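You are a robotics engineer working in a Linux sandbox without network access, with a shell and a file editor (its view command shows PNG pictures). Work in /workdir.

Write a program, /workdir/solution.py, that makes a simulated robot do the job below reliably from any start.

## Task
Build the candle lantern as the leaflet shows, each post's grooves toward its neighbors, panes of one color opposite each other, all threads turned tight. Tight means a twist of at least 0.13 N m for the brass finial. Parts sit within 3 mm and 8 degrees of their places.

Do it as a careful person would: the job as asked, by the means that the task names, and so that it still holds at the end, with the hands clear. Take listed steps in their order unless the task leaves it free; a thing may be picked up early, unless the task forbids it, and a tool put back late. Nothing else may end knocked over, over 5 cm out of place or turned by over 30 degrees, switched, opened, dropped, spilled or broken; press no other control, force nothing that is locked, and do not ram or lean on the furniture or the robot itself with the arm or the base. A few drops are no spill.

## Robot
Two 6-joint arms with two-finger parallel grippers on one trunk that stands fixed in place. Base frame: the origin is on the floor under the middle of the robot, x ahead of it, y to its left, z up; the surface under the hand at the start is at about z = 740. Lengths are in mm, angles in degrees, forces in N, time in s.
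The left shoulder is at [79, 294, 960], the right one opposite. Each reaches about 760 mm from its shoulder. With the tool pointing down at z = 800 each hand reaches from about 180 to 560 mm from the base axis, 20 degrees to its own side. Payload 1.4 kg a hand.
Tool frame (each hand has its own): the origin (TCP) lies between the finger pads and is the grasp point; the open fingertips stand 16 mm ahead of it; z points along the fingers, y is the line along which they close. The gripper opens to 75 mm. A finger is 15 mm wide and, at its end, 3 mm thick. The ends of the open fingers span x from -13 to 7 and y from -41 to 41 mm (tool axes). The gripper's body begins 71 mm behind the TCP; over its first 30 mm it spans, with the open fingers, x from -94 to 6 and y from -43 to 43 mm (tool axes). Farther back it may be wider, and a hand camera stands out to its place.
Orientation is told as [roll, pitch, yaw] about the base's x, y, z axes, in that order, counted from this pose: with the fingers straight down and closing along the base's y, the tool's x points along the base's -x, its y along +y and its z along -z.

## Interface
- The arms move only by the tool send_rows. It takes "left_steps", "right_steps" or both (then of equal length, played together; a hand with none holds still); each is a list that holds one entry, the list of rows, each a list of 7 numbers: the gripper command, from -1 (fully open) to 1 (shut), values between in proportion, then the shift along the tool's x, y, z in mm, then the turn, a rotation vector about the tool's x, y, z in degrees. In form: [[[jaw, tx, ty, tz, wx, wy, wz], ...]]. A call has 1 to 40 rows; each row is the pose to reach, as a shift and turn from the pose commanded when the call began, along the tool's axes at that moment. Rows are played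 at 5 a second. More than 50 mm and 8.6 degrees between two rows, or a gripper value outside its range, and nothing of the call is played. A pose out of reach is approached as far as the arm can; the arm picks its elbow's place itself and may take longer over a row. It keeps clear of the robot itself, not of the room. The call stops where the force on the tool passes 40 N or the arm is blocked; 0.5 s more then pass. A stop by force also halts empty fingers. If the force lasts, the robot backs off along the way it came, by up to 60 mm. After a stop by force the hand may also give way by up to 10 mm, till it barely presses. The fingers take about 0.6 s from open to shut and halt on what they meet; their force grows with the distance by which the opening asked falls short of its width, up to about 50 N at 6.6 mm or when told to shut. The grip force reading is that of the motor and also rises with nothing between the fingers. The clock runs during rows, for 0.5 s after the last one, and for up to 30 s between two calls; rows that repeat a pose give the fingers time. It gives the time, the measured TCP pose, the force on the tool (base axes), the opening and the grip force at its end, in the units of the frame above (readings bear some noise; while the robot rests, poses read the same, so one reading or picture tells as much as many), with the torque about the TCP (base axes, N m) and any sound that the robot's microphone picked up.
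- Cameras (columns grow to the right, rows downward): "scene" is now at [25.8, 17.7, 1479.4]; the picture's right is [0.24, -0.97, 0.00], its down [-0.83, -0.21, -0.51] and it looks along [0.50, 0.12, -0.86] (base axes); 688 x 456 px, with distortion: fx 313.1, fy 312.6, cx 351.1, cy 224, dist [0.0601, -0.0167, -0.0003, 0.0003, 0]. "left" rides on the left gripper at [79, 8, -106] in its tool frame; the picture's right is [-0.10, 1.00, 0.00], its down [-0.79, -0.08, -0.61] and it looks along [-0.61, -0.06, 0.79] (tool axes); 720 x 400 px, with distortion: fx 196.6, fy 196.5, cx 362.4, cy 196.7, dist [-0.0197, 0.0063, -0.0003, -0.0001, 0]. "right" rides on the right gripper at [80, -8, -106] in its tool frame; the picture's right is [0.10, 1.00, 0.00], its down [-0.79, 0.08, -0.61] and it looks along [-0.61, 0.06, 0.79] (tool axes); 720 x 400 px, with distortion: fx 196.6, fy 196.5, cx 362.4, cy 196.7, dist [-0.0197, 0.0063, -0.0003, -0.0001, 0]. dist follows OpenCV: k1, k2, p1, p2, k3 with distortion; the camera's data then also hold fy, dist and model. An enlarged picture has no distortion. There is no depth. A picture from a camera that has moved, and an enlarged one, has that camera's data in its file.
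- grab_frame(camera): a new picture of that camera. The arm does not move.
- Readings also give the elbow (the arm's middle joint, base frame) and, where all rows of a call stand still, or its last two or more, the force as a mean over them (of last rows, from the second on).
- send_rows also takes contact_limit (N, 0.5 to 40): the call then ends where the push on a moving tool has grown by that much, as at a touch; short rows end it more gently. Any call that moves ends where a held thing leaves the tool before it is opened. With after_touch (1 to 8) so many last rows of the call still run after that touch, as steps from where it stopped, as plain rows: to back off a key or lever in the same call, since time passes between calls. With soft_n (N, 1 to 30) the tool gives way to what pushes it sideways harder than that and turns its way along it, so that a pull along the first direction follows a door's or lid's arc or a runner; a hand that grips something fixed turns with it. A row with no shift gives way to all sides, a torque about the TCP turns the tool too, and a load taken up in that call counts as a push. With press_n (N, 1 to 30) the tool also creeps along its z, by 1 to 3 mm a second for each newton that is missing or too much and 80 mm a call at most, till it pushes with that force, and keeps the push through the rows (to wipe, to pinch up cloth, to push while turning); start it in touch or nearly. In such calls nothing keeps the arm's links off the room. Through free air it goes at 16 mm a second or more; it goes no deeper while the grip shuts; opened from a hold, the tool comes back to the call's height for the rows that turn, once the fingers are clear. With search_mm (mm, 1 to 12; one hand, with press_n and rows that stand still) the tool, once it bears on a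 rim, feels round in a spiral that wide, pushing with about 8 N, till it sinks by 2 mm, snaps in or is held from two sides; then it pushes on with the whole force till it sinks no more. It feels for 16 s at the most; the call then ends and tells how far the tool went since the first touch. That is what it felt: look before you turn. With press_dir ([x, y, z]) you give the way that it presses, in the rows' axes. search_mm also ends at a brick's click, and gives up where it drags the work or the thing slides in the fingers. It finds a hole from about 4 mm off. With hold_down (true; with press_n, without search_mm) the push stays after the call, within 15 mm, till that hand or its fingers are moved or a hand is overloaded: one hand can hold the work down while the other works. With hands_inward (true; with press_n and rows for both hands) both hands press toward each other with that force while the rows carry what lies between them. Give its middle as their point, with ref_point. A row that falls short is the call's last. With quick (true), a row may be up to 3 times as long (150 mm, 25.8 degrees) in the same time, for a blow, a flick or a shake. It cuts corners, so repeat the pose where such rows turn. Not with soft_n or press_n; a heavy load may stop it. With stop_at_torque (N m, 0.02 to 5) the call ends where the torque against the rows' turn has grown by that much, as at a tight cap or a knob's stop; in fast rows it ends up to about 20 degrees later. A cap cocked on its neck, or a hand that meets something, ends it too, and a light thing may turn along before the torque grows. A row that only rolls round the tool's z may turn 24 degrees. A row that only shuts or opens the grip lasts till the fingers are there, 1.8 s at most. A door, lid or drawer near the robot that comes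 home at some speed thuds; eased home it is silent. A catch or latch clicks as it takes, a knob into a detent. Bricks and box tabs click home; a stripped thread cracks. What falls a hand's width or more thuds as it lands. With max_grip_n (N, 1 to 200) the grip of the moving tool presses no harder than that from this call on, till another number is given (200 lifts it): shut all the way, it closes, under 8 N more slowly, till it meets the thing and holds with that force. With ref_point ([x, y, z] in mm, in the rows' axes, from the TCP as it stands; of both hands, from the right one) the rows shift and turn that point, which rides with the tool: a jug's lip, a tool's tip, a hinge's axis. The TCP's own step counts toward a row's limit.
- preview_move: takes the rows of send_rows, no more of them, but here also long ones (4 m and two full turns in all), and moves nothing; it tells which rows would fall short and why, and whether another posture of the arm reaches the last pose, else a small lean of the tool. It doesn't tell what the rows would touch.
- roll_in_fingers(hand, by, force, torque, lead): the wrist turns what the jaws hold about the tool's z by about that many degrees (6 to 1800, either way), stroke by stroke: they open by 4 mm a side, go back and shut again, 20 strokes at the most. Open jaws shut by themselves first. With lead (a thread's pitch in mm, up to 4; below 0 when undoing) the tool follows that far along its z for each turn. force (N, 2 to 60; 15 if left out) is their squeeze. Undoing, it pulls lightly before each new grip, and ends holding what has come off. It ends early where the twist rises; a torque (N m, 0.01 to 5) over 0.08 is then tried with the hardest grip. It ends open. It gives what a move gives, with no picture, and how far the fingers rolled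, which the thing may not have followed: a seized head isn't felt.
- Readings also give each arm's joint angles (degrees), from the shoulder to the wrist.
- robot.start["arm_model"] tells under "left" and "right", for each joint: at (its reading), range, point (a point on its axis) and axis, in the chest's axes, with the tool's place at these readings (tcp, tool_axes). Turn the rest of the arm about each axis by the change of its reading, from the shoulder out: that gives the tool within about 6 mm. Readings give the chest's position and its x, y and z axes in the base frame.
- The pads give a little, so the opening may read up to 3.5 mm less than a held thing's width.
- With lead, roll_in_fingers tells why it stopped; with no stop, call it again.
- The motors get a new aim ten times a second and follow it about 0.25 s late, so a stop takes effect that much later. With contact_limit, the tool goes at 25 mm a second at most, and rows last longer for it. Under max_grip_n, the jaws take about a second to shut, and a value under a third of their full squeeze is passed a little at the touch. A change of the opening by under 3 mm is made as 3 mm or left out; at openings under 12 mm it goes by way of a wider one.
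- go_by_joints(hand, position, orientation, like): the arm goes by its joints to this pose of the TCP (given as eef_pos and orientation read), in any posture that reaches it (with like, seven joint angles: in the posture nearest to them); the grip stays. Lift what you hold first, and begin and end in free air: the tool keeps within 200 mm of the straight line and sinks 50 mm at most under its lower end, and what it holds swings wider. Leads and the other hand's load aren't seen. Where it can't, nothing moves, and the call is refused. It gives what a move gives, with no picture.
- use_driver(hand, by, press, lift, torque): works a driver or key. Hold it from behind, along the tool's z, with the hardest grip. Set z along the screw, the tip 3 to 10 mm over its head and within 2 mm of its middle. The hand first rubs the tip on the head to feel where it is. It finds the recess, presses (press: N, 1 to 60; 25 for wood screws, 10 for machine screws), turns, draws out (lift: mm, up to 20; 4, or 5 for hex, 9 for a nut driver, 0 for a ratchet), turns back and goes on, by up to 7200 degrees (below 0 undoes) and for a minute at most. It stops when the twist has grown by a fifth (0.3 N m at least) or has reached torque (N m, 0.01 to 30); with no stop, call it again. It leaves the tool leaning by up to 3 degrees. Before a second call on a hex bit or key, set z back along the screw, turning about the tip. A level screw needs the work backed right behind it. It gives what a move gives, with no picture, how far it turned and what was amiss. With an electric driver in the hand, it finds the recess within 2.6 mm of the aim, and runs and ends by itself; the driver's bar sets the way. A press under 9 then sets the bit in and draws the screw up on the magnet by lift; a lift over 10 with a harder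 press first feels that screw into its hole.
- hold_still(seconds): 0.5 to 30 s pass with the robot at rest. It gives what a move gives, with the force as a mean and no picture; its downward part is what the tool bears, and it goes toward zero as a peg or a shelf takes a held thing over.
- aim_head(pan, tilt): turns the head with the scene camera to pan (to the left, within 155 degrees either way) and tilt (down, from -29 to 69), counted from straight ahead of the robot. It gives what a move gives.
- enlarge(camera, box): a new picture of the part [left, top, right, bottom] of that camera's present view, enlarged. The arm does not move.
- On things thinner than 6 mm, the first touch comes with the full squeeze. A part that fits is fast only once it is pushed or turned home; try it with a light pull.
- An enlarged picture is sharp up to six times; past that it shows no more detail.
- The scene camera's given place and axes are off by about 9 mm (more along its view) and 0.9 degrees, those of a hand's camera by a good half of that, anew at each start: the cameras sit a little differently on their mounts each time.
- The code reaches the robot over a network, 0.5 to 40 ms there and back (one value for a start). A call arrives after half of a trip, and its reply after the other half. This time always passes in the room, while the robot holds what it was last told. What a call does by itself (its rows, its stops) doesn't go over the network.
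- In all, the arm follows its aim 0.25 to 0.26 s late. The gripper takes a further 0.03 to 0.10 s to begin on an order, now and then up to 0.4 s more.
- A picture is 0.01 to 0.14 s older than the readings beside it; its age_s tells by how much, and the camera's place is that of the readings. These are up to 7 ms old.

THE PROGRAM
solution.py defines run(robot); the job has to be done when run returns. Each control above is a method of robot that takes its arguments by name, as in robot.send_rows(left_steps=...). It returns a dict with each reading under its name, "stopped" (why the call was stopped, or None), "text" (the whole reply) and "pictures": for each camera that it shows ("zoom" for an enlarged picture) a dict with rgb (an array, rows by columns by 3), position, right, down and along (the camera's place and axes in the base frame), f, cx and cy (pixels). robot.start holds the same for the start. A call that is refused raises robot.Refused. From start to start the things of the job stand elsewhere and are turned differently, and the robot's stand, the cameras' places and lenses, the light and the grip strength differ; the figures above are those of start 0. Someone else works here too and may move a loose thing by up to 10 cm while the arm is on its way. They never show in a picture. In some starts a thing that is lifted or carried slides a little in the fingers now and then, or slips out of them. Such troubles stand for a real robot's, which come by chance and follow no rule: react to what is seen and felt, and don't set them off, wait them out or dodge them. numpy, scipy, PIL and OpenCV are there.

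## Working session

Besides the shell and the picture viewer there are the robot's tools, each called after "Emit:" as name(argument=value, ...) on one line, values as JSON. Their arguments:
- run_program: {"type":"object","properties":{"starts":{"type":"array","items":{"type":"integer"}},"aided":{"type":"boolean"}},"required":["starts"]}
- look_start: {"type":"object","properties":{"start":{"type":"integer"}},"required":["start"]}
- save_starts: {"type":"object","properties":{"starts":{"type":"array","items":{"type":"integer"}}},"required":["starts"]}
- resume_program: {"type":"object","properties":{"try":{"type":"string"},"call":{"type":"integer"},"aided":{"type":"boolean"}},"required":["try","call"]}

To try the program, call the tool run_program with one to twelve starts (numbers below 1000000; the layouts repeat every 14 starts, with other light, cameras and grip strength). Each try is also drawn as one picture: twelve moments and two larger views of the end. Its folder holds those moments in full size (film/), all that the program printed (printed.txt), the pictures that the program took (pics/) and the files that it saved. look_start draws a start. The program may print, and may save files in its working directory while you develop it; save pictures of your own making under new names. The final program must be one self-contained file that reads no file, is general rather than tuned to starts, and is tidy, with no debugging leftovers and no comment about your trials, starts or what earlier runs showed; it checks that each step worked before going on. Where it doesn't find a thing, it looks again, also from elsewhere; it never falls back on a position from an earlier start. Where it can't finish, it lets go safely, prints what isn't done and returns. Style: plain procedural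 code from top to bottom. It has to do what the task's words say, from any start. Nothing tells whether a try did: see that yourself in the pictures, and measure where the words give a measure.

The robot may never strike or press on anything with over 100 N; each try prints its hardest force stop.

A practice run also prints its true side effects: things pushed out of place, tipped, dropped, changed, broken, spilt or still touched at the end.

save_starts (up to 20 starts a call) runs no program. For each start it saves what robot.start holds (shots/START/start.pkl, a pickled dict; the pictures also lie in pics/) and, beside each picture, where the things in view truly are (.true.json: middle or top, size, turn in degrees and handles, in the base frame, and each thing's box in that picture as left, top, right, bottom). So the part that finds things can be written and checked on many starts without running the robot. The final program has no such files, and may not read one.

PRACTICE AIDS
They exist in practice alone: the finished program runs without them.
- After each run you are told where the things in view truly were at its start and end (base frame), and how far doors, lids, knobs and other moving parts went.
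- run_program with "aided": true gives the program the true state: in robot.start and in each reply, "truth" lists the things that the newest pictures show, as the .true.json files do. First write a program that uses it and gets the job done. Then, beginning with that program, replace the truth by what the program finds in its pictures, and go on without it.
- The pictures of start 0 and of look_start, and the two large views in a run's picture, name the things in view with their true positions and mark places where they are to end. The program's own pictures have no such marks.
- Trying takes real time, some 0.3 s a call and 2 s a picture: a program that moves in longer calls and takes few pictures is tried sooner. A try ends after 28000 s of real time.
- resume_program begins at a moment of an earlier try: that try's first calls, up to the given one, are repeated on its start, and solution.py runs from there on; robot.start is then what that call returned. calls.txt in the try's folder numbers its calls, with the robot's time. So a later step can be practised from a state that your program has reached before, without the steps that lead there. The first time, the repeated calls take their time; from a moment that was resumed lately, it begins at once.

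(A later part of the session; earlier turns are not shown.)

View /workdir/v/a.png

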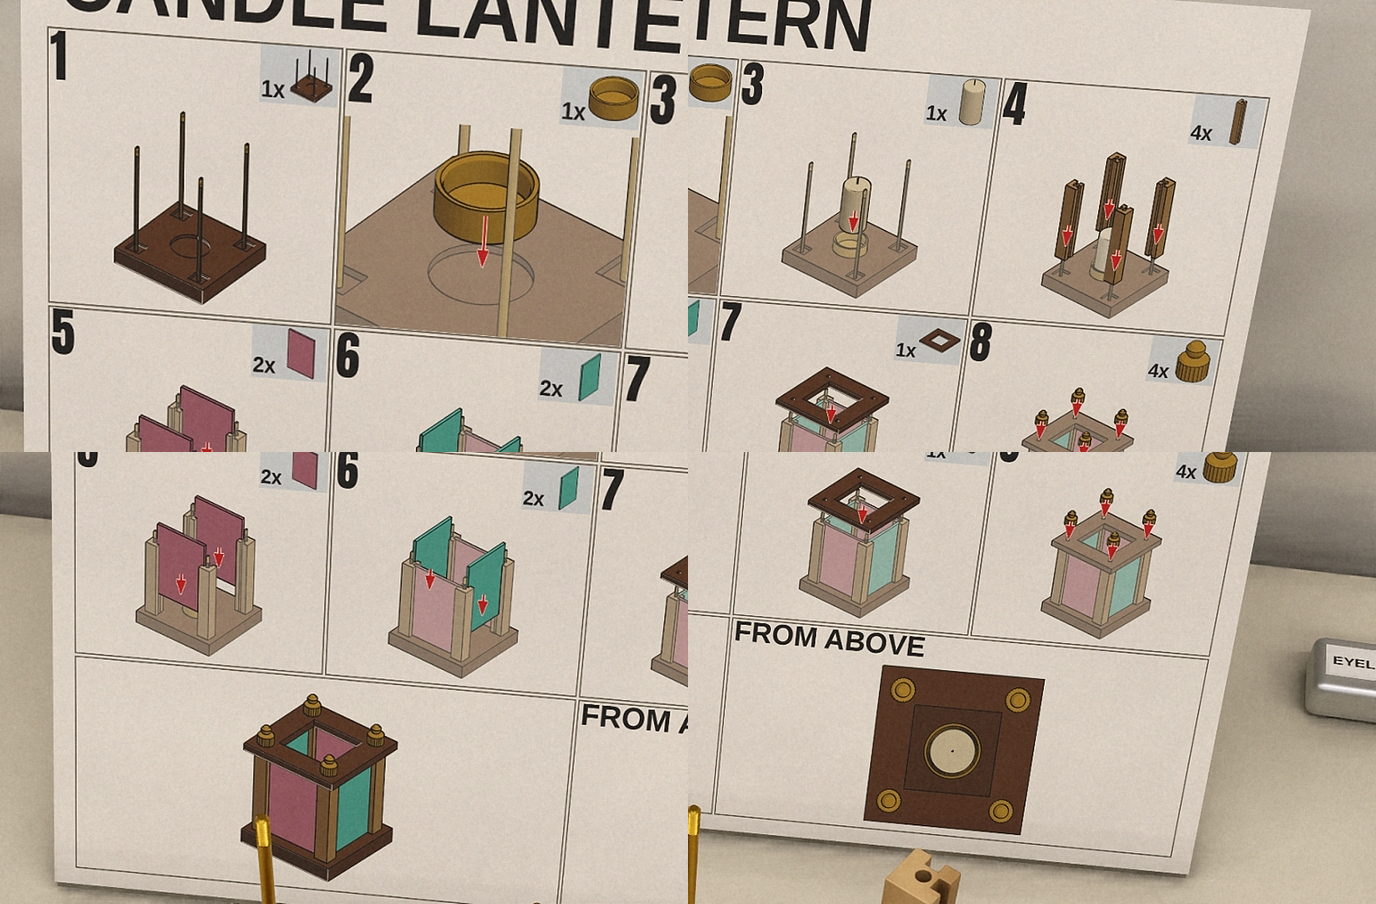

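View /workdir/v/b.png

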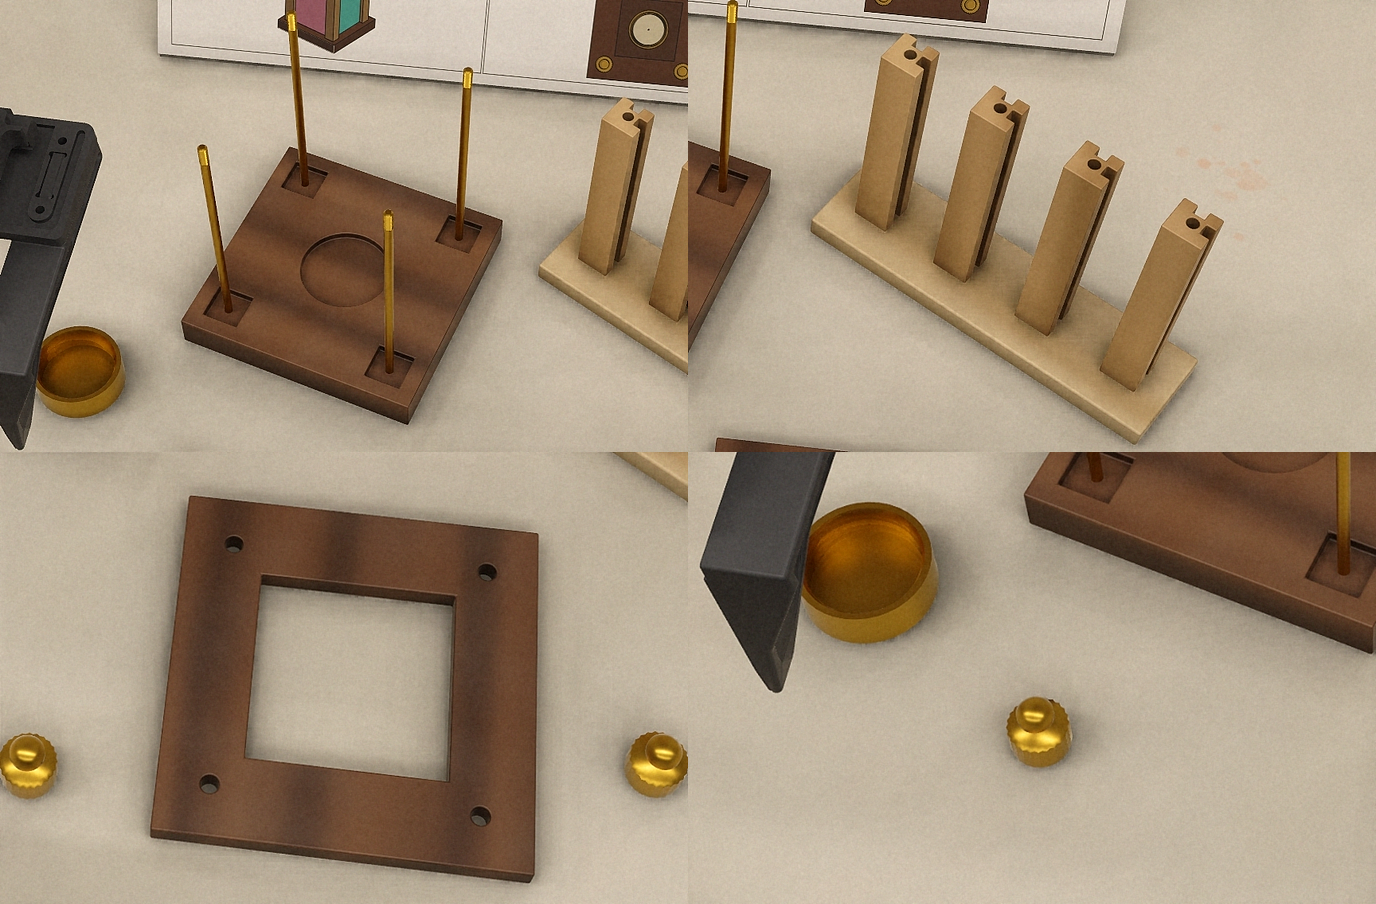

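View /workdir/runs/002_start5/film.png

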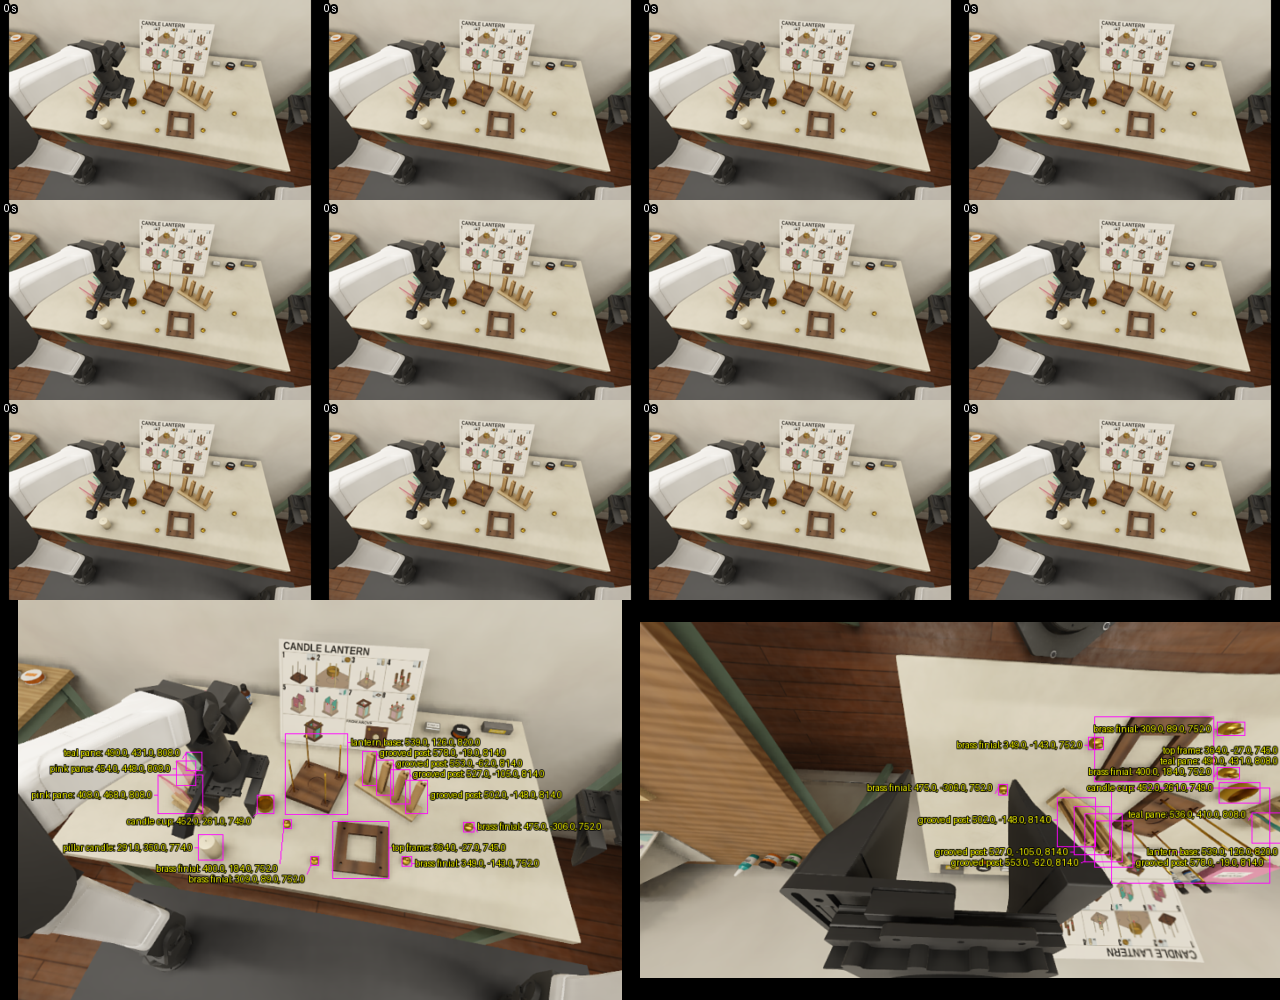

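```bash
cd /workdir
python3 - <<'E'
import pickle,numpy as np
for i in range(14):
    d=pickle.load(open(f'shots/{i}/start.pkl','rb'))
    print(i,d['left_eef_pos'],d['left_orientation'],d['right_eef_pos'],d['right_orientation'],d['chest position'],d['head pan, tilt'],[ (round(p['f']),p['rgb'].shape[:2]) for p in d['pictures'].values()], d['pictures']['scene']['position'])
    print('    ',d['left_joint angles'],d['right_joint angles'])
E
cat > solution.py <<'E'
import numpy as np, cv2, time
def run(robot):
    def call(name, **k):
        t=time.time()
        r=getattr(robot,name)(**k)
        print('---',name,{a:(b if 'steps' not in a else b[0][-1]) for a,b in k.items()}, 'real %.2f'%(time.time()-t), list(r['pictures']))
        print(r['text'])
        return r
    r=call('send_rows',left_steps=[[[-1,0,0,0,0,0,0]]])
    print(r.keys())
    call('send_rows',left_steps=[[[-1,-10*i,0,0,0,0,0] for i in range(1,6)]])
    call('hold_still',seconds=2)
    call('send_rows',left_steps=[[[-1,1,0,0,0,0,0]]])
    call('send_rows',left_steps=[[[-1,1,0,0,0,0,0]]])
    call('send_rows',left_steps=[[[-1,1,0,0,0,0,0]]])
    call('send_rows',left_steps=[[[-1,2,0,0,0,0,0]]])
    call('send_rows',left_steps=[[[-1,5,0,0,0,0,0]]])
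    call('preview_move',left_steps=[[[-1,-400,0,0,0,0,0]]])
    call('grab_frame',camera='left')
    call('send_rows',left_steps=[[[1,0,0,0,0,0,0]]*40])
    call('grab_frame',camera='left')
    call('aim_head',pan=0,tilt=55)
    call('go_by_joints',hand='right',position=[300,-400,950],orientation=[0,-20,0])
E
```

```text
0 [341.0, 200.3, 961.9] [-0.4, -0.3, -0.1] [318.4, -102.0, 961.8] [0.5, -0.1, 0.0] [-0.2, -0.1, 960.1] [13.9, 59.3] [(313, (456, 688)), (197, (400, 720)), (197, (400, 720))] [  25.8   17.7 1479.4]
     [16.9, 14.5, 0.0, 92.2, 72.9, 89.7, 16.8] [33.1, 19.4, 0.0, 85.8, 74.4, 89.7, 33.1]
1 [219.0, 508.7, 962.2] [0.4, 0.2, 0.1] [270.5, -43.7, 998.2] [0.1, -0.2, 0.0] [-0.1, 0.1, 959.9] [13.8, 62.4] [(335, (456, 688)), (197, (400, 720)), (197, (400, 720))] [  21.7   16.6 1475.5]
     [-45.6, 4.2, 0.0, 104.3, 71.4, 90.4, -45.5] [45.2, 19.9, 0.0, 76.9, 83.0, 90.0, 45.2]
2 [306.4, 133.2, 983.4] [-0.2, 0.0, -0.1] [308.2, -300.6, 983.5] [-0.2, -0.2, 0.1] [-0.1, 0.0, 960.0] [-5.8, 59.4] [(302, (456, 688)), (197, (400, 720)), (197, (400, 720))] [  27.5   -7.5 1479.2]
     [29.8, 13.7, 0.0, 88.5, 77.8, 89.9, 29.7] [0.0, 4.1, 0.0, 99.5, 76.1, 90.2, -0.1]
3 [290.0, 167.4, 1021.2] [0.1, -0.2, -0.2] [288.9, -417.8, 960.6] [-0.6, 0.1, -0.2] [0.1, -0.1, 959.8] [13.8, 62.9] [(322, (456, 688)), (197, (400, 720)), (197, (400, 720))] [  21.1   16.5 1474.9]
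     [26.0, 7.6, 0.0, 87.0, 85.3, 90.2, 25.8] [-23.0, 5.5, 0.0, 103.2, 71.1, 90.6, -22.9]
4 [317.6, 236.0, 1029.3] [0.2, 0.0, -0.1] [300.9, -391.9, 962.5] [-0.6, 0.0, -0.2] [0.3, -0.0, 960.2] [13.0, 58.5] [(274, (456, 688)), (197, (400, 720)), (197, (400, 720))] [  27.1   16.8 1480.4]
     [12.1, 8.9, 0.0, 83.7, 87.5, 90.2, 12.0] [-17.6, 6.0, 0.0, 102.3, 71.6, 90.5, -17.4]
5 [305.1, 249.4, 963.8] [-0.1, 0.2, -0.1] [295.6, -408.4, 992.5] [-0.5, -0.1, -0.2] [-0.1, -0.0, 959.9] [9.9, 57.5] [(339, (456, 688)), (197, (400, 720)), (197, (400, 720))] [  29.1   13.1 1481.7]
     [9.9, 5.1, 0.0, 103.1, 72.1, 89.9, 9.8] [-21.0, 5.8, 0.0, 95.6, 78.3, 90.4, -20.8]
6 [363.1, 306.2, 963.0] [0.2, -0.2, -0.2] [320.2, -97.5, 963.0] [0.0, -0.2, 0.1] [-0.0, -0.0, 959.9] [16.5, 59.7] [(276, (456, 688)), (197, (400, 720)), (197, (400, 720))] [  24.5   20.9 1479. ]
     [-0.9, 16.3, 0.0, 89.7, 73.8, 90.2, -1.1] [33.7, 20.6, 0.0, 84.0, 75.2, 90.2, 33.6]
7 [301.6, 144.0, 1007.5] [0.1, -0.1, -0.2] [280.6, -431.3, 997.7] [-0.5, 0.1, -0.2] [-0.1, 0.2, 960.0] [13.3, 63.9] [(291, (456, 688)), (197, (400, 720)), (197, (400, 720))] [  19.9   15.6 1473.7]
     [28.7, 12.0, 0.0, 85.0, 82.9, 90.1, 28.5] [-26.1, 5.0, 0.0, 95.4, 79.5, 90.5, -26.0]
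8 [277.0, 436.9, 998.5] [0.4, 0.0, 0.1] [325.1, -224.6, 997.5] [0.3, -0.1, 0.1] [-0.0, 0.1, 960.0] [-2.1, 57.6] [(272, (456, 688)), (197, (400, 720)), (197, (400, 720))] [  30.1   -2.8 1481.6]
     [-27.5, 4.8, 0.0, 95.4, 79.6, 90.4, -27.4] [13.6, 10.0, 0.0, 89.7, 80.2, 89.8, 13.5]
9 [324.8, 227.0, 962.6] [-0.1, -0.5, -0.1] [321.8, -91.3, 963.3] [0.0, -0.3, 0.2] [-0.1, 0.0, 959.9] [8.3, 56.5] [(333, (456, 688)), (197, (400, 720)), (197, (400, 720))] [  30.8   11.2 1483.1]
     [13.3, 9.5, 0.0, 98.1, 71.9, 90.1, 13.2] [34.4, 21.6, 0.0, 82.5, 75.6, 90.2, 34.2]
10 [320.6, 231.1, 963.0] [-0.1, -0.2, -0.1] [295.7, -403.6, 960.2] [-0.4, 0.2, -0.1] [-0.1, -0.2, 960.1] [20.8, 62.5] [(346, (456, 688)), (197, (400, 720)), (197, (400, 720))] [  19.1   24.7 1475.3]
     [12.7, 8.7, 0.0, 99.0, 72.1, 89.9, 12.6] [-20.1, 6.0, 0.0, 102.9, 71.3, 90.5, -20.0]
11 [299.4, 147.3, 1026.0] [0.3, 0.2, -0.1] [352.7, -179.9, 963.1] [0.4, -0.4, 0.1] [-0.0, 0.1, 960.0] [4.3, 59.1] [(357, (456, 688)), (197, (400, 720)), (197, (400, 720))] [  28.1    5.6 1479.6]
     [28.4, 12.2, 0.0, 80.6, 87.6, 90.2, 28.3] [19.5, 18.3, 0.0, 87.0, 74.2, 89.7, 19.5]
12 [332.4, 212.1, 983.0] [-0.4, 0.0, -0.2] [273.7, -442.8, 1012.3] [-0.5, -0.1, -0.1] [0.0, -0.1, 959.8] [-3.9, 63.4] [(264, (456, 688)), (197, (400, 720)), (197, (400, 720))] [  22.2   -4.6 1474.2]
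     [15.3, 12.2, 0.0, 90.4, 77.3, 89.6, 15.1] [-28.8, 5.0, 0.0, 92.0, 82.7, 90.4, -28.7]
13 [306.9, 132.4, 963.0] [-0.1, -0.2, -0.2] [299.8, -145.9, 1018.5] [0.2, 0.1, 0.3] [0.1, 0.0, 959.9] [-5.4, 58.3] [(264, (456, 688)), (197, (400, 720)), (197, (400, 720))] [  29.    -7.1 1480.7]
     [30.0, 13.9, 0.0, 92.8, 73.1, 90.0, 29.8] [28.4, 11.8, 0.0, 82.8, 85.4, 89.8, 28.1]
```

Emit:
run_program(starts=[0])

```text
start 0: the program ran to its end; ended at 20 s after 14 calls; force stops 0; side effects: none; picture: runs/003_start0/film.png
truly, at the start (base frame, mm): lantern base middle [500.0, 213.0, 820.0], turned -87.0 degrees; grooved post middle [552.0, 37.0, 814.0], turned -85.0 degrees; grooved post middle [556.0, -13.0, 814.0], turned -85.0 degrees; grooved post middle [561.0, -62.0, 814.0], turned -85.0 degrees; grooved post middle [565.0, -112.0, 814.0], turned -85.0 degrees; candle cup middle [603.0, 373.0, 749.0], turned -162.0 degrees; pillar candle middle [349.0, 234.0, 774.0], turned 71.0 degrees; pink pane middle [370.0, 373.0, 808.0], turned -53.0 degrees; teal pane middle [442.0, 427.0, 808.0], turned -53.0 degrees; pink pane middle [410.0, 403.0, 808.0], turned -53.0 degrees; teal pane middle [482.0, 456.0, 808.0], turned -53.0 degrees; top frame middle [356.0, -18.0, 745.0], turned -120.0 degrees; brass finial middle [415.0, -203.0, 752.0], turned -11.0 degrees; brass finial middle [615.0, 93.0, 752.0], turned 78.0 degrees; brass finial middle [497.0, -207.0, 752.0], turned 117.0 degrees; brass finial middle [669.0, -161.0, 752.0], turned -103.0 degrees
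truly, at the end (base frame, mm): lantern base middle [500.0, 213.0, 820.0], turned -87.0 degrees; grooved post middle [552.0, 37.0, 814.0], turned -85.0 degrees; grooved post middle [556.0, -13.0, 814.0], turned -85.0 degrees; grooved post middle [561.0, -62.0, 814.0], turned -85.0 degrees; grooved post middle [565.0, -112.0, 814.0], turned -85.0 degrees; candle cup middle [603.0, 373.0, 749.0], turned -162.0 degrees; pillar candle middle [349.0, 234.0, 774.0], turned 71.0 degrees; pink pane middle [370.0, 373.0, 808.0], turned -53.0 degrees; teal pane middle [442.0, 427.0, 808.0], turned -53.0 degrees; pink pane middle [410.0, 403.0, 808.0], turned -53.0 degrees; teal pane middle [482.0, 456.0, 808.0], turned -53.0 degrees; top frame middle [356.0, -18.0, 745.0], turned -120.0 degrees; brass finial middle [415.0, -203.0, 752.0], turned -11.0 degrees; brass finial middle [615.0, 93.0, 752.0], turned 78.0 degrees; brass finial middle [497.0, -207.0, 752.0], turned 117.0 degrees; brass finial middle [669.0, -161.0, 752.0], turned -103.0 degrees
} real 3.45 []
clock: 17.3
left_eef_pos: [381.4, 200.8, 961.5]
left_orientation: [-0.3, -0.2, -0.3]
left_force: [-0.6, -0.3, -0.5]
left_mean force: [-0.36, 0.26, -0.24]
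left_ft_torque: [0.03, 0.0, 0.04]
left_grip_width: 0.0
left_finger_force: 38.1
left_joint angles: [15.2, 23.5, 0.0, 80.3, 76.0, 89.8, 14.9]
left_elbow: [181.1, 267.1, 1202.1]
right_eef_pos: [318.4, -102.0, 961.9]
right_orientation: [0.5, -0.1, 0.0]
right_force: [-0.1, 0.6, -1.1]
right_mean force: [0.01, 0.02, 0.02]
right_ft_torque: [-0.01, 0.04, 0.01]
right_grip_width: 75.1
right_finger_force: 0.0
right_joint angles: [33.1, 19.4, 0.0, 85.8, 74.4, 89.7, 33.1]
right_elbow: [150.0, -240.9, 1208.9]
left joints allow a turn about the tool's z of: [140.0, -100.0]
chest position: [-0.2, -0.1, 960.1]
chest axes: [[1.0, 0.0, 0.0], [0.0, 1.0, 0.0], [0.0, 0.0, 1.0]]
head pan, tilt: [13.9, 59.3]
--- grab_frame {'camera': 'left'} real 0.75 ['left']
taken
--- aim_head {'pan': 0, 'tilt': 55} real 0.49 []
clock: 18.4
left_eef_pos: [381.4, 200.8, 961.5]
left_orientation: [-0.3, -0.2, -0.3]
left_force: [-0.7, -0.3, -0.3]
left_ft_torque: [0.01, 0.0, 0.02]
left_grip_width: 0.0
left_finger_force: 38.7
left_joint angles: [15.2, 23.5, 0.0, 80.3, 76.0, 89.8, 14.9]
left_elbow: [181.1, 267.1, 1202.1]
right_eef_pos: [318.4, -102.0, 961.9]
right_orientation: [0.5, -0.1, 0.0]
right_force: [0.1, 0.2, -1.1]
right_ft_torque: [0.0, -0.01, 0.0]
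right_grip_width: 75.1
right_finger_force: 0.0
right_joint angles: [33.1, 19.4, 0.0, 85.8, 74.4, 89.7, 33.1]
right_elbow: [150.0, -240.9, 1208.9]
chest position: [-0.2, -0.1, 960.1]
chest axes: [[1.0, 0.0, 0.0], [0.0, 1.0, 0.0], [0.0, 0.0, 1.0]]
head pan, tilt: [0.0, 55.1]
--- go_by_joints {'hand': 'right', 'position': [300, -400, 950], 'orientation': [0, -20, 0]} real 0.69 []
clock: 19.8
left_eef_pos: [381.4, 200.5, 961.5]
left_orientation: [-0.3, -0.2, -0.3]
left_force: [-0.4, 0.6, -0.6]
left_ft_torque: [0.03, -0.02, -0.03]
left_grip_width: 0.0
left_finger_force: 38.5
left_joint angles: [15.2, 23.5, 0.0, 80.3, 76.0, 89.8, 14.9]
left_elbow: [181.1, 267.1, 1202.1]
right_eef_pos: [299.5, -400.5, 949.5]
right_orientation: [-0.1, -19.7, 0.0]
right_force: [1.0, -0.3, 1.3]
right_ft_torque: [-0.04, 0.02, 0.02]
right_grip_width: 75.1
right_finger_force: 0.1
right_joint angles: [-24.0, -10.4, 0.0, 120.6, 51.7, 82.2, -22.7]
right_elbow: [34.9, -289.0, 1220.1]
chest position: [-0.2, -0.1, 960.1]
chest axes: [[1.0, -0.0001, 0.0], [0.0001, 1.0, 0.0], [0.0, 0.0, 1.0]]
head pan, tilt: [0.0, 55.1]
```

```bash
cd /workdir; grep -v -E '^(right_|chest|head|left_elbow)' runs/003_start0/printed.txt | cut -c1-400 | head -110; cat runs/003_start0/calls.txt; ls runs/003_start0/pics
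```

```text
--- send_rows {'left_steps': [-1, 0, 0, 0, 0, 0, 0]} real 0.38 []
clock: 0.8
left_eef_pos: [341.0, 200.3, 961.9]
left_orientation: [-0.5, -0.3, -0.1]
left_force: [0.6, 0.0, -0.5]
left_mean force: [-0.06, -0.17, -0.31]
left_ft_torque: [-0.01, 0.03, -0.03]
left_grip_width: 75.1
left_finger_force: 0.0
left_joint angles: [16.9, 14.5, 0.0, 92.2, 72.9, 89.7, 16.8]
left joints allow a turn about the tool's z of: [140.0, -100.0]
dict_keys(['stopped', 'text', 'clock', 'left_eef_pos', 'left_orientation', 'left_force', 'left_mean force', 'left_ft_torque', 'left_grip_width', 'left_finger_force', 'left_joint angles', 'left_elbow', 'right_eef_pos', 'right_orientation', 'right_force', 'right_mean force', 'right_ft_torque', 'right_grip_width', 'right_finger_force', 'right_joint angles', 'right_elbow', "left joints allow a turn ab
--- send_rows {'left_steps': [-1, -50, 0, 0, 0, 0, 0]} real 0.69 []
clock: 2.3
left_eef_pos: [391.0, 199.8, 961.9]
left_orientation: [-0.5, -0.5, 0.0]
left_force: [-1.4, -0.2, -0.4]
left_ft_torque: [-0.03, 0.0, -0.03]
left_grip_width: 75.1
left_finger_force: 0.0
left_joint angles: [14.8, 25.4, 0.0, 77.5, 76.6, 89.7, 14.8]
left joints allow a turn about the tool's z of: [140.0, -100.0]
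--- hold_still {'seconds': 2} real 1.01 []
clock: 4.8
left_eef_pos: [391.2, 200.5, 961.9]
left_orientation: [-0.5, -0.5, 0.0]
left_force: [-0.7, -0.1, 0.1]
left_mean force: [-0.85, 0.16, -0.26]
left_ft_torque: [0.0, -0.02, 0.0]
left_grip_width: 75.1
left_finger_force: 0.1
left_joint angles: [14.7, 25.4, 0.0, 77.4, 76.6, 89.7, 14.7]
--- send_rows {'left_steps': [-1, 1, 0, 0, 0, 0, 0]} real 0.34 []
clock: 5.5
left_eef_pos: [391.1, 200.1, 961.9]
left_orientation: [-0.5, -0.5, 0.0]
left_force: [-1.1, -0.3, -0.2]
left_ft_torque: [-0.01, -0.02, 0.04]
left_grip_width: 75.1
left_finger_force: 0.1
left_joint angles: [14.8, 25.4, 0.0, 77.3, 76.6, 89.7, 14.7]
left joints allow a turn about the tool's z of: [140.0, -100.0]
--- send_rows {'left_steps': [-1, 1, 0, 0, 0, 0, 0]} real 0.58 []
clock: 6.2
left_eef_pos: [389.2, 200.1, 961.3]
left_orientation: [-0.4, -0.2, -0.1]
left_force: [-0.3, 0.2, -0.9]
left_ft_torque: [0.01, -0.01, 0.02]
left_grip_width: 75.1
left_finger_force: 0.1
left_joint angles: [14.8, 25.3, 0.0, 77.7, 76.7, 89.7, 14.8]
left joints allow a turn about the tool's z of: [140.0, -100.0]
--- send_rows {'left_steps': [-1, 1, 0, 0, 0, 0, 0]} real 0.33 []
clock: 6.9
left_eef_pos: [388.2, 200.5, 961.3]
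left_orientation: [-0.4, -0.2, -0.1]
left_force: [0.9, -0.5, 0.4]
left_ft_torque: [0.0, 0.02, 0.02]
left_grip_width: 75.1
left_finger_force: 0.0
left_joint angles: [14.8, 25.0, 0.0, 78.1, 76.5, 89.7, 14.7]
left joints allow a turn about the tool's z of: [140.0, -100.0]
--- send_rows {'left_steps': [-1, 2, 0, 0, 0, 0, 0]} real 0.32 []
clock: 7.6
left_eef_pos: [386.0, 200.4, 961.9]
left_orientation: [-0.4, -0.1, -0.1]
left_force: [1.0, 0.2, -0.1]
left_ft_torque: [-0.01, 0.02, 0.01]
left_grip_width: 75.1
left_finger_force: 0.0
left_joint angles: [14.9, 24.6, 0.0, 78.6, 76.5, 89.7, 14.8]
left joints allow a turn about the tool's z of: [140.0, -100.0]
--- send_rows {'left_steps': [-1, 5, 0, 0, 0, 0, 0]} real 0.33 []
clock: 8.3
left_eef_pos: [381.3, 201.0, 961.4]
left_orientation: [-0.4, 0.0, -0.2]
left_force: [1.7, 0.3, -1.0]
left_ft_torque: [0.01, 0.03, -0.02]
left_grip_width: 75.1
left_finger_force: 0.1
left_joint angles: [15.1, 23.6, 0.0, 80.2, 76.1, 89.7, 14.9]
left joints allow a turn about the tool's z of: [140.0, -100.0]
--- preview_move {'left_steps': [-1, -400, 0, 0, 0, 0, 0]} real 0.07 []
left hand would fall short: row 1 (row 1: joint 4 at its end (1 is at the shoulder); short by 321.0 mm and 0.0 degrees; no clear posture reaches the last pose from here)
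--- grab_frame {'camera': 'left'} real 0.59 ['left']
taken
--- send_rows {'left_steps': [1, 0, 0, 0, 0, 0, 0]} real 3.45 []
clock: 17.3
left_eef_pos: [381.4, 200.8, 961.5]
left_orientation: [-0.3, -0.2, -0.3]
left_force: [-0.6, -0.3, -0.5]
left_mean force: [-0.36, 0.26, -0.24]
left_ft_torque: [0.03, 0.0, 0.04]
left_grip_width: 0.0
left_finger_force: 38.1
left_joint angles: [15.2, 23.5, 0.0, 80.3, 76.0, 89.8, 14.9]
left joints allow a turn about the tool's z of: [140.0, -100.0]
--- grab_frame {'camera': 'left'} real 0.75 ['left']
taken
--- aim_head {'pan': 0, 'tilt': 55} real 0.49 []
clock: 18.4
left_eef_pos: [381.4, 200.8, 961.5]
left_orientation: [-0.3, -0.2, -0.3]
left_force: [-0.7, -0.3, -0.3]
left_ft_torque: [0.01, 0.0, 0.02]
left_grip_width: 0.0
left_finger_force: 38.7
left_joint angles: [15.2, 23.5, 0.0, 80.3, 76.0, 89.8, 14.9]
--- go_by_joints {'hand': 'right', 'position': [300, -400, 950], 'orientation': [0, -20, 0]} real 0.69 []
clock: 19.8
1 0.8 s send_rows
2 2.3 s send_rows
3 4.8 s hold_still
4 5.5 s send_rows
5 6.2 s send_rows
6 6.9 s send_rows
7 7.6 s send_rows
8 8.3 s send_rows
9 8.3 s preview_move
10 8.3 s grab_frame
11 17.3 s send_rows
12 17.3 s grab_frame
13 18.4 s aim_head
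14 19.8 s go_by_joints
000_left.json
000_left.png
000_right.json
000_right.png
000_scene.json
000_scene.png
011_left.json
011_left.png
014_left.json
014_left.png
```

```bash
mkdir -p /workdir/dev; cd /workdir/dev; cat > kin.py <<'E'
import numpy as np, cv2, time, pickle
from scipy.spatial.transform import Rotation

UP = np.array([0., 0., 1.])
SIDE = {'left': 1., 'right': -1.}
Q_LO = np.radians([-148., -88., 2., -88., 2., -118.])
Q_HI = np.radians([173., 118., 175., 88., 178., 118.])

def rot(v):
    return cv2.Rodrigues(np.asarray(v, float).reshape(3))[0]
def rotvec(R):
    return Rotation.from_matrix(R).as_rotvec()
def rz(deg):
    return rot([0, 0, np.radians(deg)])
def pose(p, R=None):
    T = np.eye(4); T[:3, 3] = p
    if R is not None: T[:3, :3] = R
    return T
def inv(T):
    return pose(-T[:3, :3].T @ T[:3, 3], T[:3, :3].T)
def tool(p, yaw=0., tilt=0.):
    return pose(p, rz(yaw) @ rot([0, -np.radians(tilt), 0]) @ np.diag([-1., 1., -1.]))
def read_pose(r, h):
    return pose(r[h + '_eef_pos'], Rotation.from_euler('xyz', r[h + '_orientation'], degrees=True).as_matrix() @ np.diag([-1., 1., -1.]))
def read_q(r, h):
    return np.radians(np.delete(np.array(r[h + '_joint angles'], float), 2))

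def chain(h, q):
    s = SIDE[h]; a = -s * q[0]
    u = np.array([np.cos(a), np.sin(a), 0.]); v = np.array([-np.sin(a), np.cos(a), 0.])
    d = lambda f: np.sin(f) * u + np.cos(f) * UP
    p1 = np.array([60., 300. * s, 960.]); p2 = p1 + 20 * u
    p3 = p2 + 264 * d(q[1]); f = q[1] + q[2]
    p4 = p3 + 245 * d(f) + 60 * d(f - np.pi / 2); f += q[3]
    w = p4 + 74 * d(f); n = d(f - np.pi / 2)
    R = rot(s * n * (q[4] - np.pi / 2)) @ np.column_stack([-n, v, d(f)])
    a5 = s * n; a6 = -s * R[:, 2]
    R = rot(a6 * q[5]) @ R
    T = pose(w + 44 * R[:, 0] + 166.6 * R[:, 2], R)
    return T, np.array([p1, p2, p3, p4, w, w]), np.array([-s * UP, v, v, v, a5, a6])
def fk(h, q):
    return chain(h, q)[0]
def ik(h, T):
    s = SIDE[h]; x, z = T[:3, 0], T[:3, 2]
    w = T[:3, 3] - 44 * x - 166.6 * z - [60., 300. * s, 960.]
    a = np.arctan2(w[1], w[0])
    u = np.array([np.cos(a), np.sin(a), 0.]); v = np.array([-np.sin(a), np.cos(a), 0.])
    f = np.arctan2(z @ u, z[2]) % (2 * np.pi)
    if f > 1.6 * np.pi: f -= 2 * np.pi
    q5 = np.pi / 2 + s * np.arcsin(np.clip(z @ v, -1, 1))
    r, e = w @ u - 20 - 74 * np.sin(f), w[2] - 74 * np.cos(f)
    L = np.hypot(245, 60); c = (r * r + e * e - 264 ** 2 - L * L) / (2 * 264 * L)
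    if abs(c) > 1: return None
    b = np.arccos(c)
    q2 = np.arctan2(r, e) - np.arctan2(L * np.sin(b), 264 + L * c)
    q3 = b + np.arctan2(60, 245)
    n = np.sin(f - np.pi / 2) * u + np.cos(f - np.pi / 2) * UP
    q6 = -s * np.arctan2(np.cross(-n, x) @ z, -n @ x)
    return np.array([-s * a, q2, q3, f - q2 - q3, q5, q6])
def margin(q):
    if q is None: return -99.
    return np.degrees(min((q - Q_LO).min(), (Q_HI - q).min(), q[2] - np.radians(20)))
E
python3 - <<'E'
import sys; sys.path.insert(0,'/workdir/dev')
from kin import *
np.set_printoptions(precision=2,suppress=True)
for i in (0,1,2):
    d=pickle.load(open(f'/workdir/shots/{i}/start.pkl','rb'))
    for h in SIDE:
        q=np.radians(np.delete(d['arm_model'][h]['at'],2)); T=fk(h,q); M=read_pose(d,h)
        print(h,T[:3,3]-M[:3,3],np.degrees(rotvec(T[:3,:3]@M[:3,:3].T)),np.degrees(ik(h,T)-q), np.abs(chain(h,q)[2]-np.delete(d['arm_model'][h]['axis'],2,0)).max())
q=np.radians([-24.0, -10.4, 120.6, 51.7, 82.2, -22.7]);print(fk('right',q), np.degrees(ik('right',fk('right',q))))
print(tool([0,0,0],0,19.7))
E
```

```text
left [-0.25  0.15 -0.19] [-0.04  0.03 -0.01] [-0. -0. -0.  0.  0. -0.] 0.0001677974641827746
right [ 0.   -0.02  0.06] [-0.04 -0.03  0.  ] [-0.  0. -0.  0.  0. -0.] 0.0001831439655590652
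left [-0.13  0.04 -0.25] [-0.03  0.04 -0.02] [ 0.  0.  0. -0.  0.  0.] 0.00014532836589826147
right [-0.22 -0.06 -0.12] [0.03 0.04 0.01] [-0. -0.  0. -0.  0.  0.] 0.0001061506922337592
left [ 0.06 -0.   -0.37] [ 0.04 -0.04 -0.01] [ 0. -0.  0.  0.  0.  0.] 8.013900220006165e-05
right [-0.15 -0.05 -0.53] [ 0.03  0.02 -0.03] [-0.  0.  0.  0.  0. -0.] 0.00013184818970337275
[[  -0.94    0.      0.34  299.32]
 [   0.      1.     -0.   -400.22]
 [  -0.34   -0.     -0.94  949.34]
 [   0.      0.      0.      1.  ]] [-24.  -10.4 120.6  51.7  82.2 -22.7]
[[-0.94  0.    0.34  0.  ]
 [ 0.    1.    0.    0.  ]
 [-0.34  0.   -0.94  0.  ]
 [ 0.    0.    0.    1.  ]]
```

```bash
cd /workdir/dev; python3 - <<'E'
from kin import *
# TCP at distance r ahead of left shoulder axis; yaw relative to the radial direction
for z in (755,865,900,960,1020):
    print('z',z)
    for tilt in (0,15,30,45,60,80):
        s=''
        for yaw in (0,30,60,90,110):
            rs=[r for r in range(100,800,5) if margin(ik('left',tool([60+r,300,z],yaw,tilt)))>3]
            s+='  yaw%3d: %9s'%(yaw,'%d-%d'%(rs[0],rs[-1]) if rs else '-')
        print('  tilt',tilt,'\t',s)
E
```

```text
z 755
  tilt 0 	   yaw  0:   100-485  yaw 30:   100-490  yaw 60:   100-505  yaw 90:   105-530  yaw110:   120-545
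  tilt 15 	   yaw  0:   130-550  yaw 30:   130-550  yaw 60:   120-540  yaw 90:   110-530  yaw110:   105-525
  tilt 30 	   yaw  0:   200-615  yaw 30:   185-600  yaw 60:   140-570  yaw 90:   115-525  yaw110:         -
  tilt 45 	   yaw  0:   260-670  yaw 30:   230-655  yaw 60:   115-595  yaw 90:   265-510  yaw110:         -
  tilt 60 	   yaw  0:   330-715  yaw 30:   265-695  yaw 60:   175-620  yaw 90:         -  yaw110:         -
  tilt 80 	   yaw  0:   520-745  yaw 30:   175-720  yaw 60:   275-650  yaw 90:         -  yaw110:         -
z 865
  tilt 0 	   yaw  0:   100-465  yaw 30:   100-470  yaw 60:   100-485  yaw 90:   100-505  yaw110:   100-520
  tilt 15 	   yaw  0:   100-530  yaw 30:   100-525  yaw 60:   100-520  yaw 90:   100-505  yaw110:   100-490
  tilt 30 	   yaw  0:   100-595  yaw 30:   100-585  yaw 60:   100-550  yaw 90:   115-500  yaw110:         -
  tilt 45 	   yaw  0:   135-660  yaw 30:   100-640  yaw 60:   115-580  yaw 90:   265-475  yaw110:         -
  tilt 60 	   yaw  0:   285-715  yaw 30:   125-690  yaw 60:   175-610  yaw 90:         -  yaw110:         -
  tilt 80 	   yaw  0:   400-760  yaw 30:   175-735  yaw 60:   275-660  yaw 90:         -  yaw110:         -
z 900
  tilt 0 	   yaw  0:   100-445  yaw 30:   100-450  yaw 60:   100-465  yaw 90:   100-485  yaw110:   100-505
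  tilt 15 	   yaw  0:   100-520  yaw 30:   100-515  yaw 60:   100-505  yaw 90:   100-485  yaw110:   100-465
  tilt 30 	   yaw  0:   100-585  yaw 30:   100-575  yaw 60:   100-540  yaw 90:   115-475  yaw110:         -
  tilt 45 	   yaw  0:   120-650  yaw 30:   100-630  yaw 60:   115-570  yaw 90:   265-450  yaw110:         -
  tilt 60 	   yaw  0:   185-710  yaw 30:   125-685  yaw 60:   175-605  yaw 90:         -  yaw110:         -
  tilt 80 	   yaw  0:   345-760  yaw 30:   175-735  yaw 60:   275-655  yaw 90:         -  yaw110:         -
z 960
  tilt 0 	   yaw  0:   100-395  yaw 30:   100-400  yaw 60:   100-415  yaw 90:   100-435  yaw110:   110-450
  tilt 15 	   yaw  0:   100-490  yaw 30:   100-485  yaw 60:   100-470  yaw 90:   110-430  yaw110:   140-390
  tilt 30 	   yaw  0:   100-560  yaw 30:   100-545  yaw 60:   105-510  yaw 90:   150-410  yaw110:         -
  tilt 45 	   yaw  0:   100-630  yaw 30:   110-610  yaw 60:   140-545  yaw 90:   265-345  yaw110:         -
  tilt 60 	   yaw  0:   160-695  yaw 30:   140-670  yaw 60:   175-585  yaw 90:         -  yaw110:         -
  tilt 80 	   yaw  0:   300-755  yaw 30:   175-725  yaw 60:   275-645  yaw 90:         -  yaw110:         -
z 1020
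  tilt 0 	   yaw  0:   195-255  yaw 30:   200-260  yaw 60:   215-275  yaw 90:   235-295  yaw110:   250-310
  tilt 15 	   yaw  0:   105-440  yaw 30:   115-430  yaw 60:   155-390  yaw 90:         -  yaw110:         -
  tilt 30 	   yaw  0:   100-525  yaw 30:   105-510  yaw 60:   160-460  yaw 90:         -  yaw110:         -
  tilt 45 	   yaw  0:   100-600  yaw 30:   125-580  yaw 60:   185-510  yaw 90:         -  yaw110:         -
  tilt 60 	   yaw  0:   125-670  yaw 30:   150-645  yaw 60:   215-555  yaw 90:         -  yaw110:         -
  tilt 80 	   yaw  0:   210-740  yaw 30:   180-715  yaw 60:   280-625  yaw 90:         -  yaw110:         -
```

```bash
cd /workdir/dev; cat > mot0.py <<'E'

class S: pass
LOG = []
def call(name, **k):
    r = getattr(S.robot, name)(**k)
    if 'clock' in r: S.r = r
    return r
def here(h): return read_pose(S.r, h)
def rows_to(h, poses, jaw):
    A = inv(here(h)); out = []
    for T in poses:
        D = A @ T
        out.append([jaw, *D[:3, 3], *np.degrees(rotvec(D[:3, :3]))])
    return out
def goto(h, T, jaw=None, joint=True, step=40., turn=7.5, **k):
    if jaw is not None: S.jaw[h] = jaw
    A = here(h); q0 = ik(h, A); q1 = ik(h, T)
    if margin(q1) < 0:
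        print('unreachable', h, T[:3, 3]); return None
    if joint:
        P = [fk(h, q0 + (q1 - q0) * t) for t in np.linspace(0, 1, 21)]
        n = max(max(np.linalg.norm(a[:3, 3] - b[:3, 3]) / step, np.degrees(np.linalg.norm(rotvec(a[:3, :3].T @ b[:3, :3]))) / turn) for a, b in zip(P, P[1:])) * 20
        n = int(np.ceil(max(n, 1)))
        P = [fk(h, q0 + (q1 - q0) * t) for t in np.arange(1, n + 1) / n]
    else:
        w = rotvec(T[:3, :3] @ A[:3, :3].T); d = T[:3, 3] - A[:3, 3]
        n = int(np.ceil(max(np.linalg.norm(d) / step, np.degrees(np.linalg.norm(w)) / turn, 1)))
        P = [pose(A[:3, 3] + d * t, rot(w * t) @ A[:3, :3]) for t in np.arange(1, n + 1) / n]
    for i in range(0, len(P), 40):
        r = call('send_rows', **{h + '_steps': [rows_to(h, P[i:i + 40], S.jaw[h])]}, **k)
        if r['stopped']: print('STOP', r['stopped']); break
    return r
def grip(h, jaw, n=1, **k):
    S.jaw[h] = jaw
    return call('send_rows', **{h + '_steps': [[[jaw, 0, 0, 0, 0, 0, 0]] * n]}, **k)
def shot(cam, box=None, tag=''):
    r = call('grab_frame', camera=cam) if box is None else call('enlarge', camera=cam, box=[float(b) for b in box])
    p = dict(r['pictures'][cam if box is None else 'zoom']); p['cam'] = cam; p['tag'] = tag; p['box'] = box
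    p['r'] = {k: v for k, v in S.r.items() if k not in ('pictures', 'text')}
    if 'truth' in r: p['truth'] = r['truth']
    LOG.append(p)
    return p
def proj(p, X):
    d = np.atleast_2d(X) - p['position']
    c = d @ np.column_stack([p['right'], p['down'], p['along']])
    return c[:, :2] / c[:, 2:] * p['f'] + [p['cx'], p['cy']]
def zoom_at(cam, X, half, tag=''):
    p = shot(cam, tag=tag)
    u = proj(p, X)[0]; H, W = p['rgb'].shape[:2]
    hw = max(half * p['f'] / np.linalg.norm(np.array(X) - p['position']), W / 12); hh = hw * H / W
    u = np.clip(u, [hw, hh], [W - hw, H - hh])
    return shot(cam, [u[0] - hw, u[1] - hh, u[0] + hw, u[1] + hh], tag)
def begin(robot):
    S.robot = robot; S.r = robot.start; S.jaw = {'left': -1., 'right': -1.}
def dump():
    pickle.dump(LOG, open('log.pkl', 'wb'))
def truth(name):
    t = S.robot.start['truth']
    t = t['things'] if isinstance(t, dict) else t
    return [x for x in t if name in x['name']]
E
cat > e1.py <<'E'
def run(robot):
    begin(robot)
    print(robot.start['truth'])
    goto('left', tool([200, 560, 1050], 40, 30)); goto('right', tool([200, -560, 1050], -40, 30))
    shot('scene')
    for b in ([120,170,260,280],[230,180,370,280]):
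        shot('scene', b)
    B = np.array([539, 126, 756.])
    # close-ups
    goto('left', tool([400, 400, 1000], 0, 20))
    zoom_at('left', [470, 440, 800], 130, 'panes')
    goto('left', tool([380, 330, 960], 60, 10))
    zoom_at('left', [470, 440, 800], 130, 'panes')
    goto('left', tool([400, 330, 1000], 0, 15))
    goto('left', tool([330, 350, 850], 0, 0))
    zoom_at('left', [291, 350, 780], 70, 'candle')
    goto('left', tool([330, 300, 950], 0, 0))
    goto('left', tool([452, 261, 950], -60, 0))
    goto('left', tool([452, 261, 810], -60, 0), joint=False)
    zoom_at('left', [452, 261, 750], 50, 'cup')
    goto('left', tool([452, 261, 950], -60, 0), joint=False)
    goto('left', tool([309, 89, 950], -30, 0))
    goto('left', tool([309, 89, 790], -30, 0), joint=False)
    zoom_at('left', [309, 89, 752], 20, 'finial')
    goto('left', tool([364, -27, 830], -45, 0), joint=False)
    zoom_at('left', [364, -27, 750], 130, 'frame')
    zoom_at('left', [312, 20, 750], 30, 'frame')
    goto('left', tool([364, -27, 980], -30, 15), joint=False)
    goto('left', tool([530, 126, 960], -20, 25))
    zoom_at('left', B, 130, 'base')
    zoom_at('left', B + [-38, 62, 140], 20, 'rod')
    zoom_at('left', B + [-38, 62, 0], 20, 'rod')
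    goto('right', tool([502, -148, 980], 0, 25))
    goto('right', tool([502, -148, 910], 0, 10))
    zoom_at('right', [502, -148, 876], 20, 'post')
    zoom_at('right', [502, -148, 790], 90, 'post')
    dump()
E
cat kin.py mot0.py e1.py > ../solution.py
```

```text
(no output)
```

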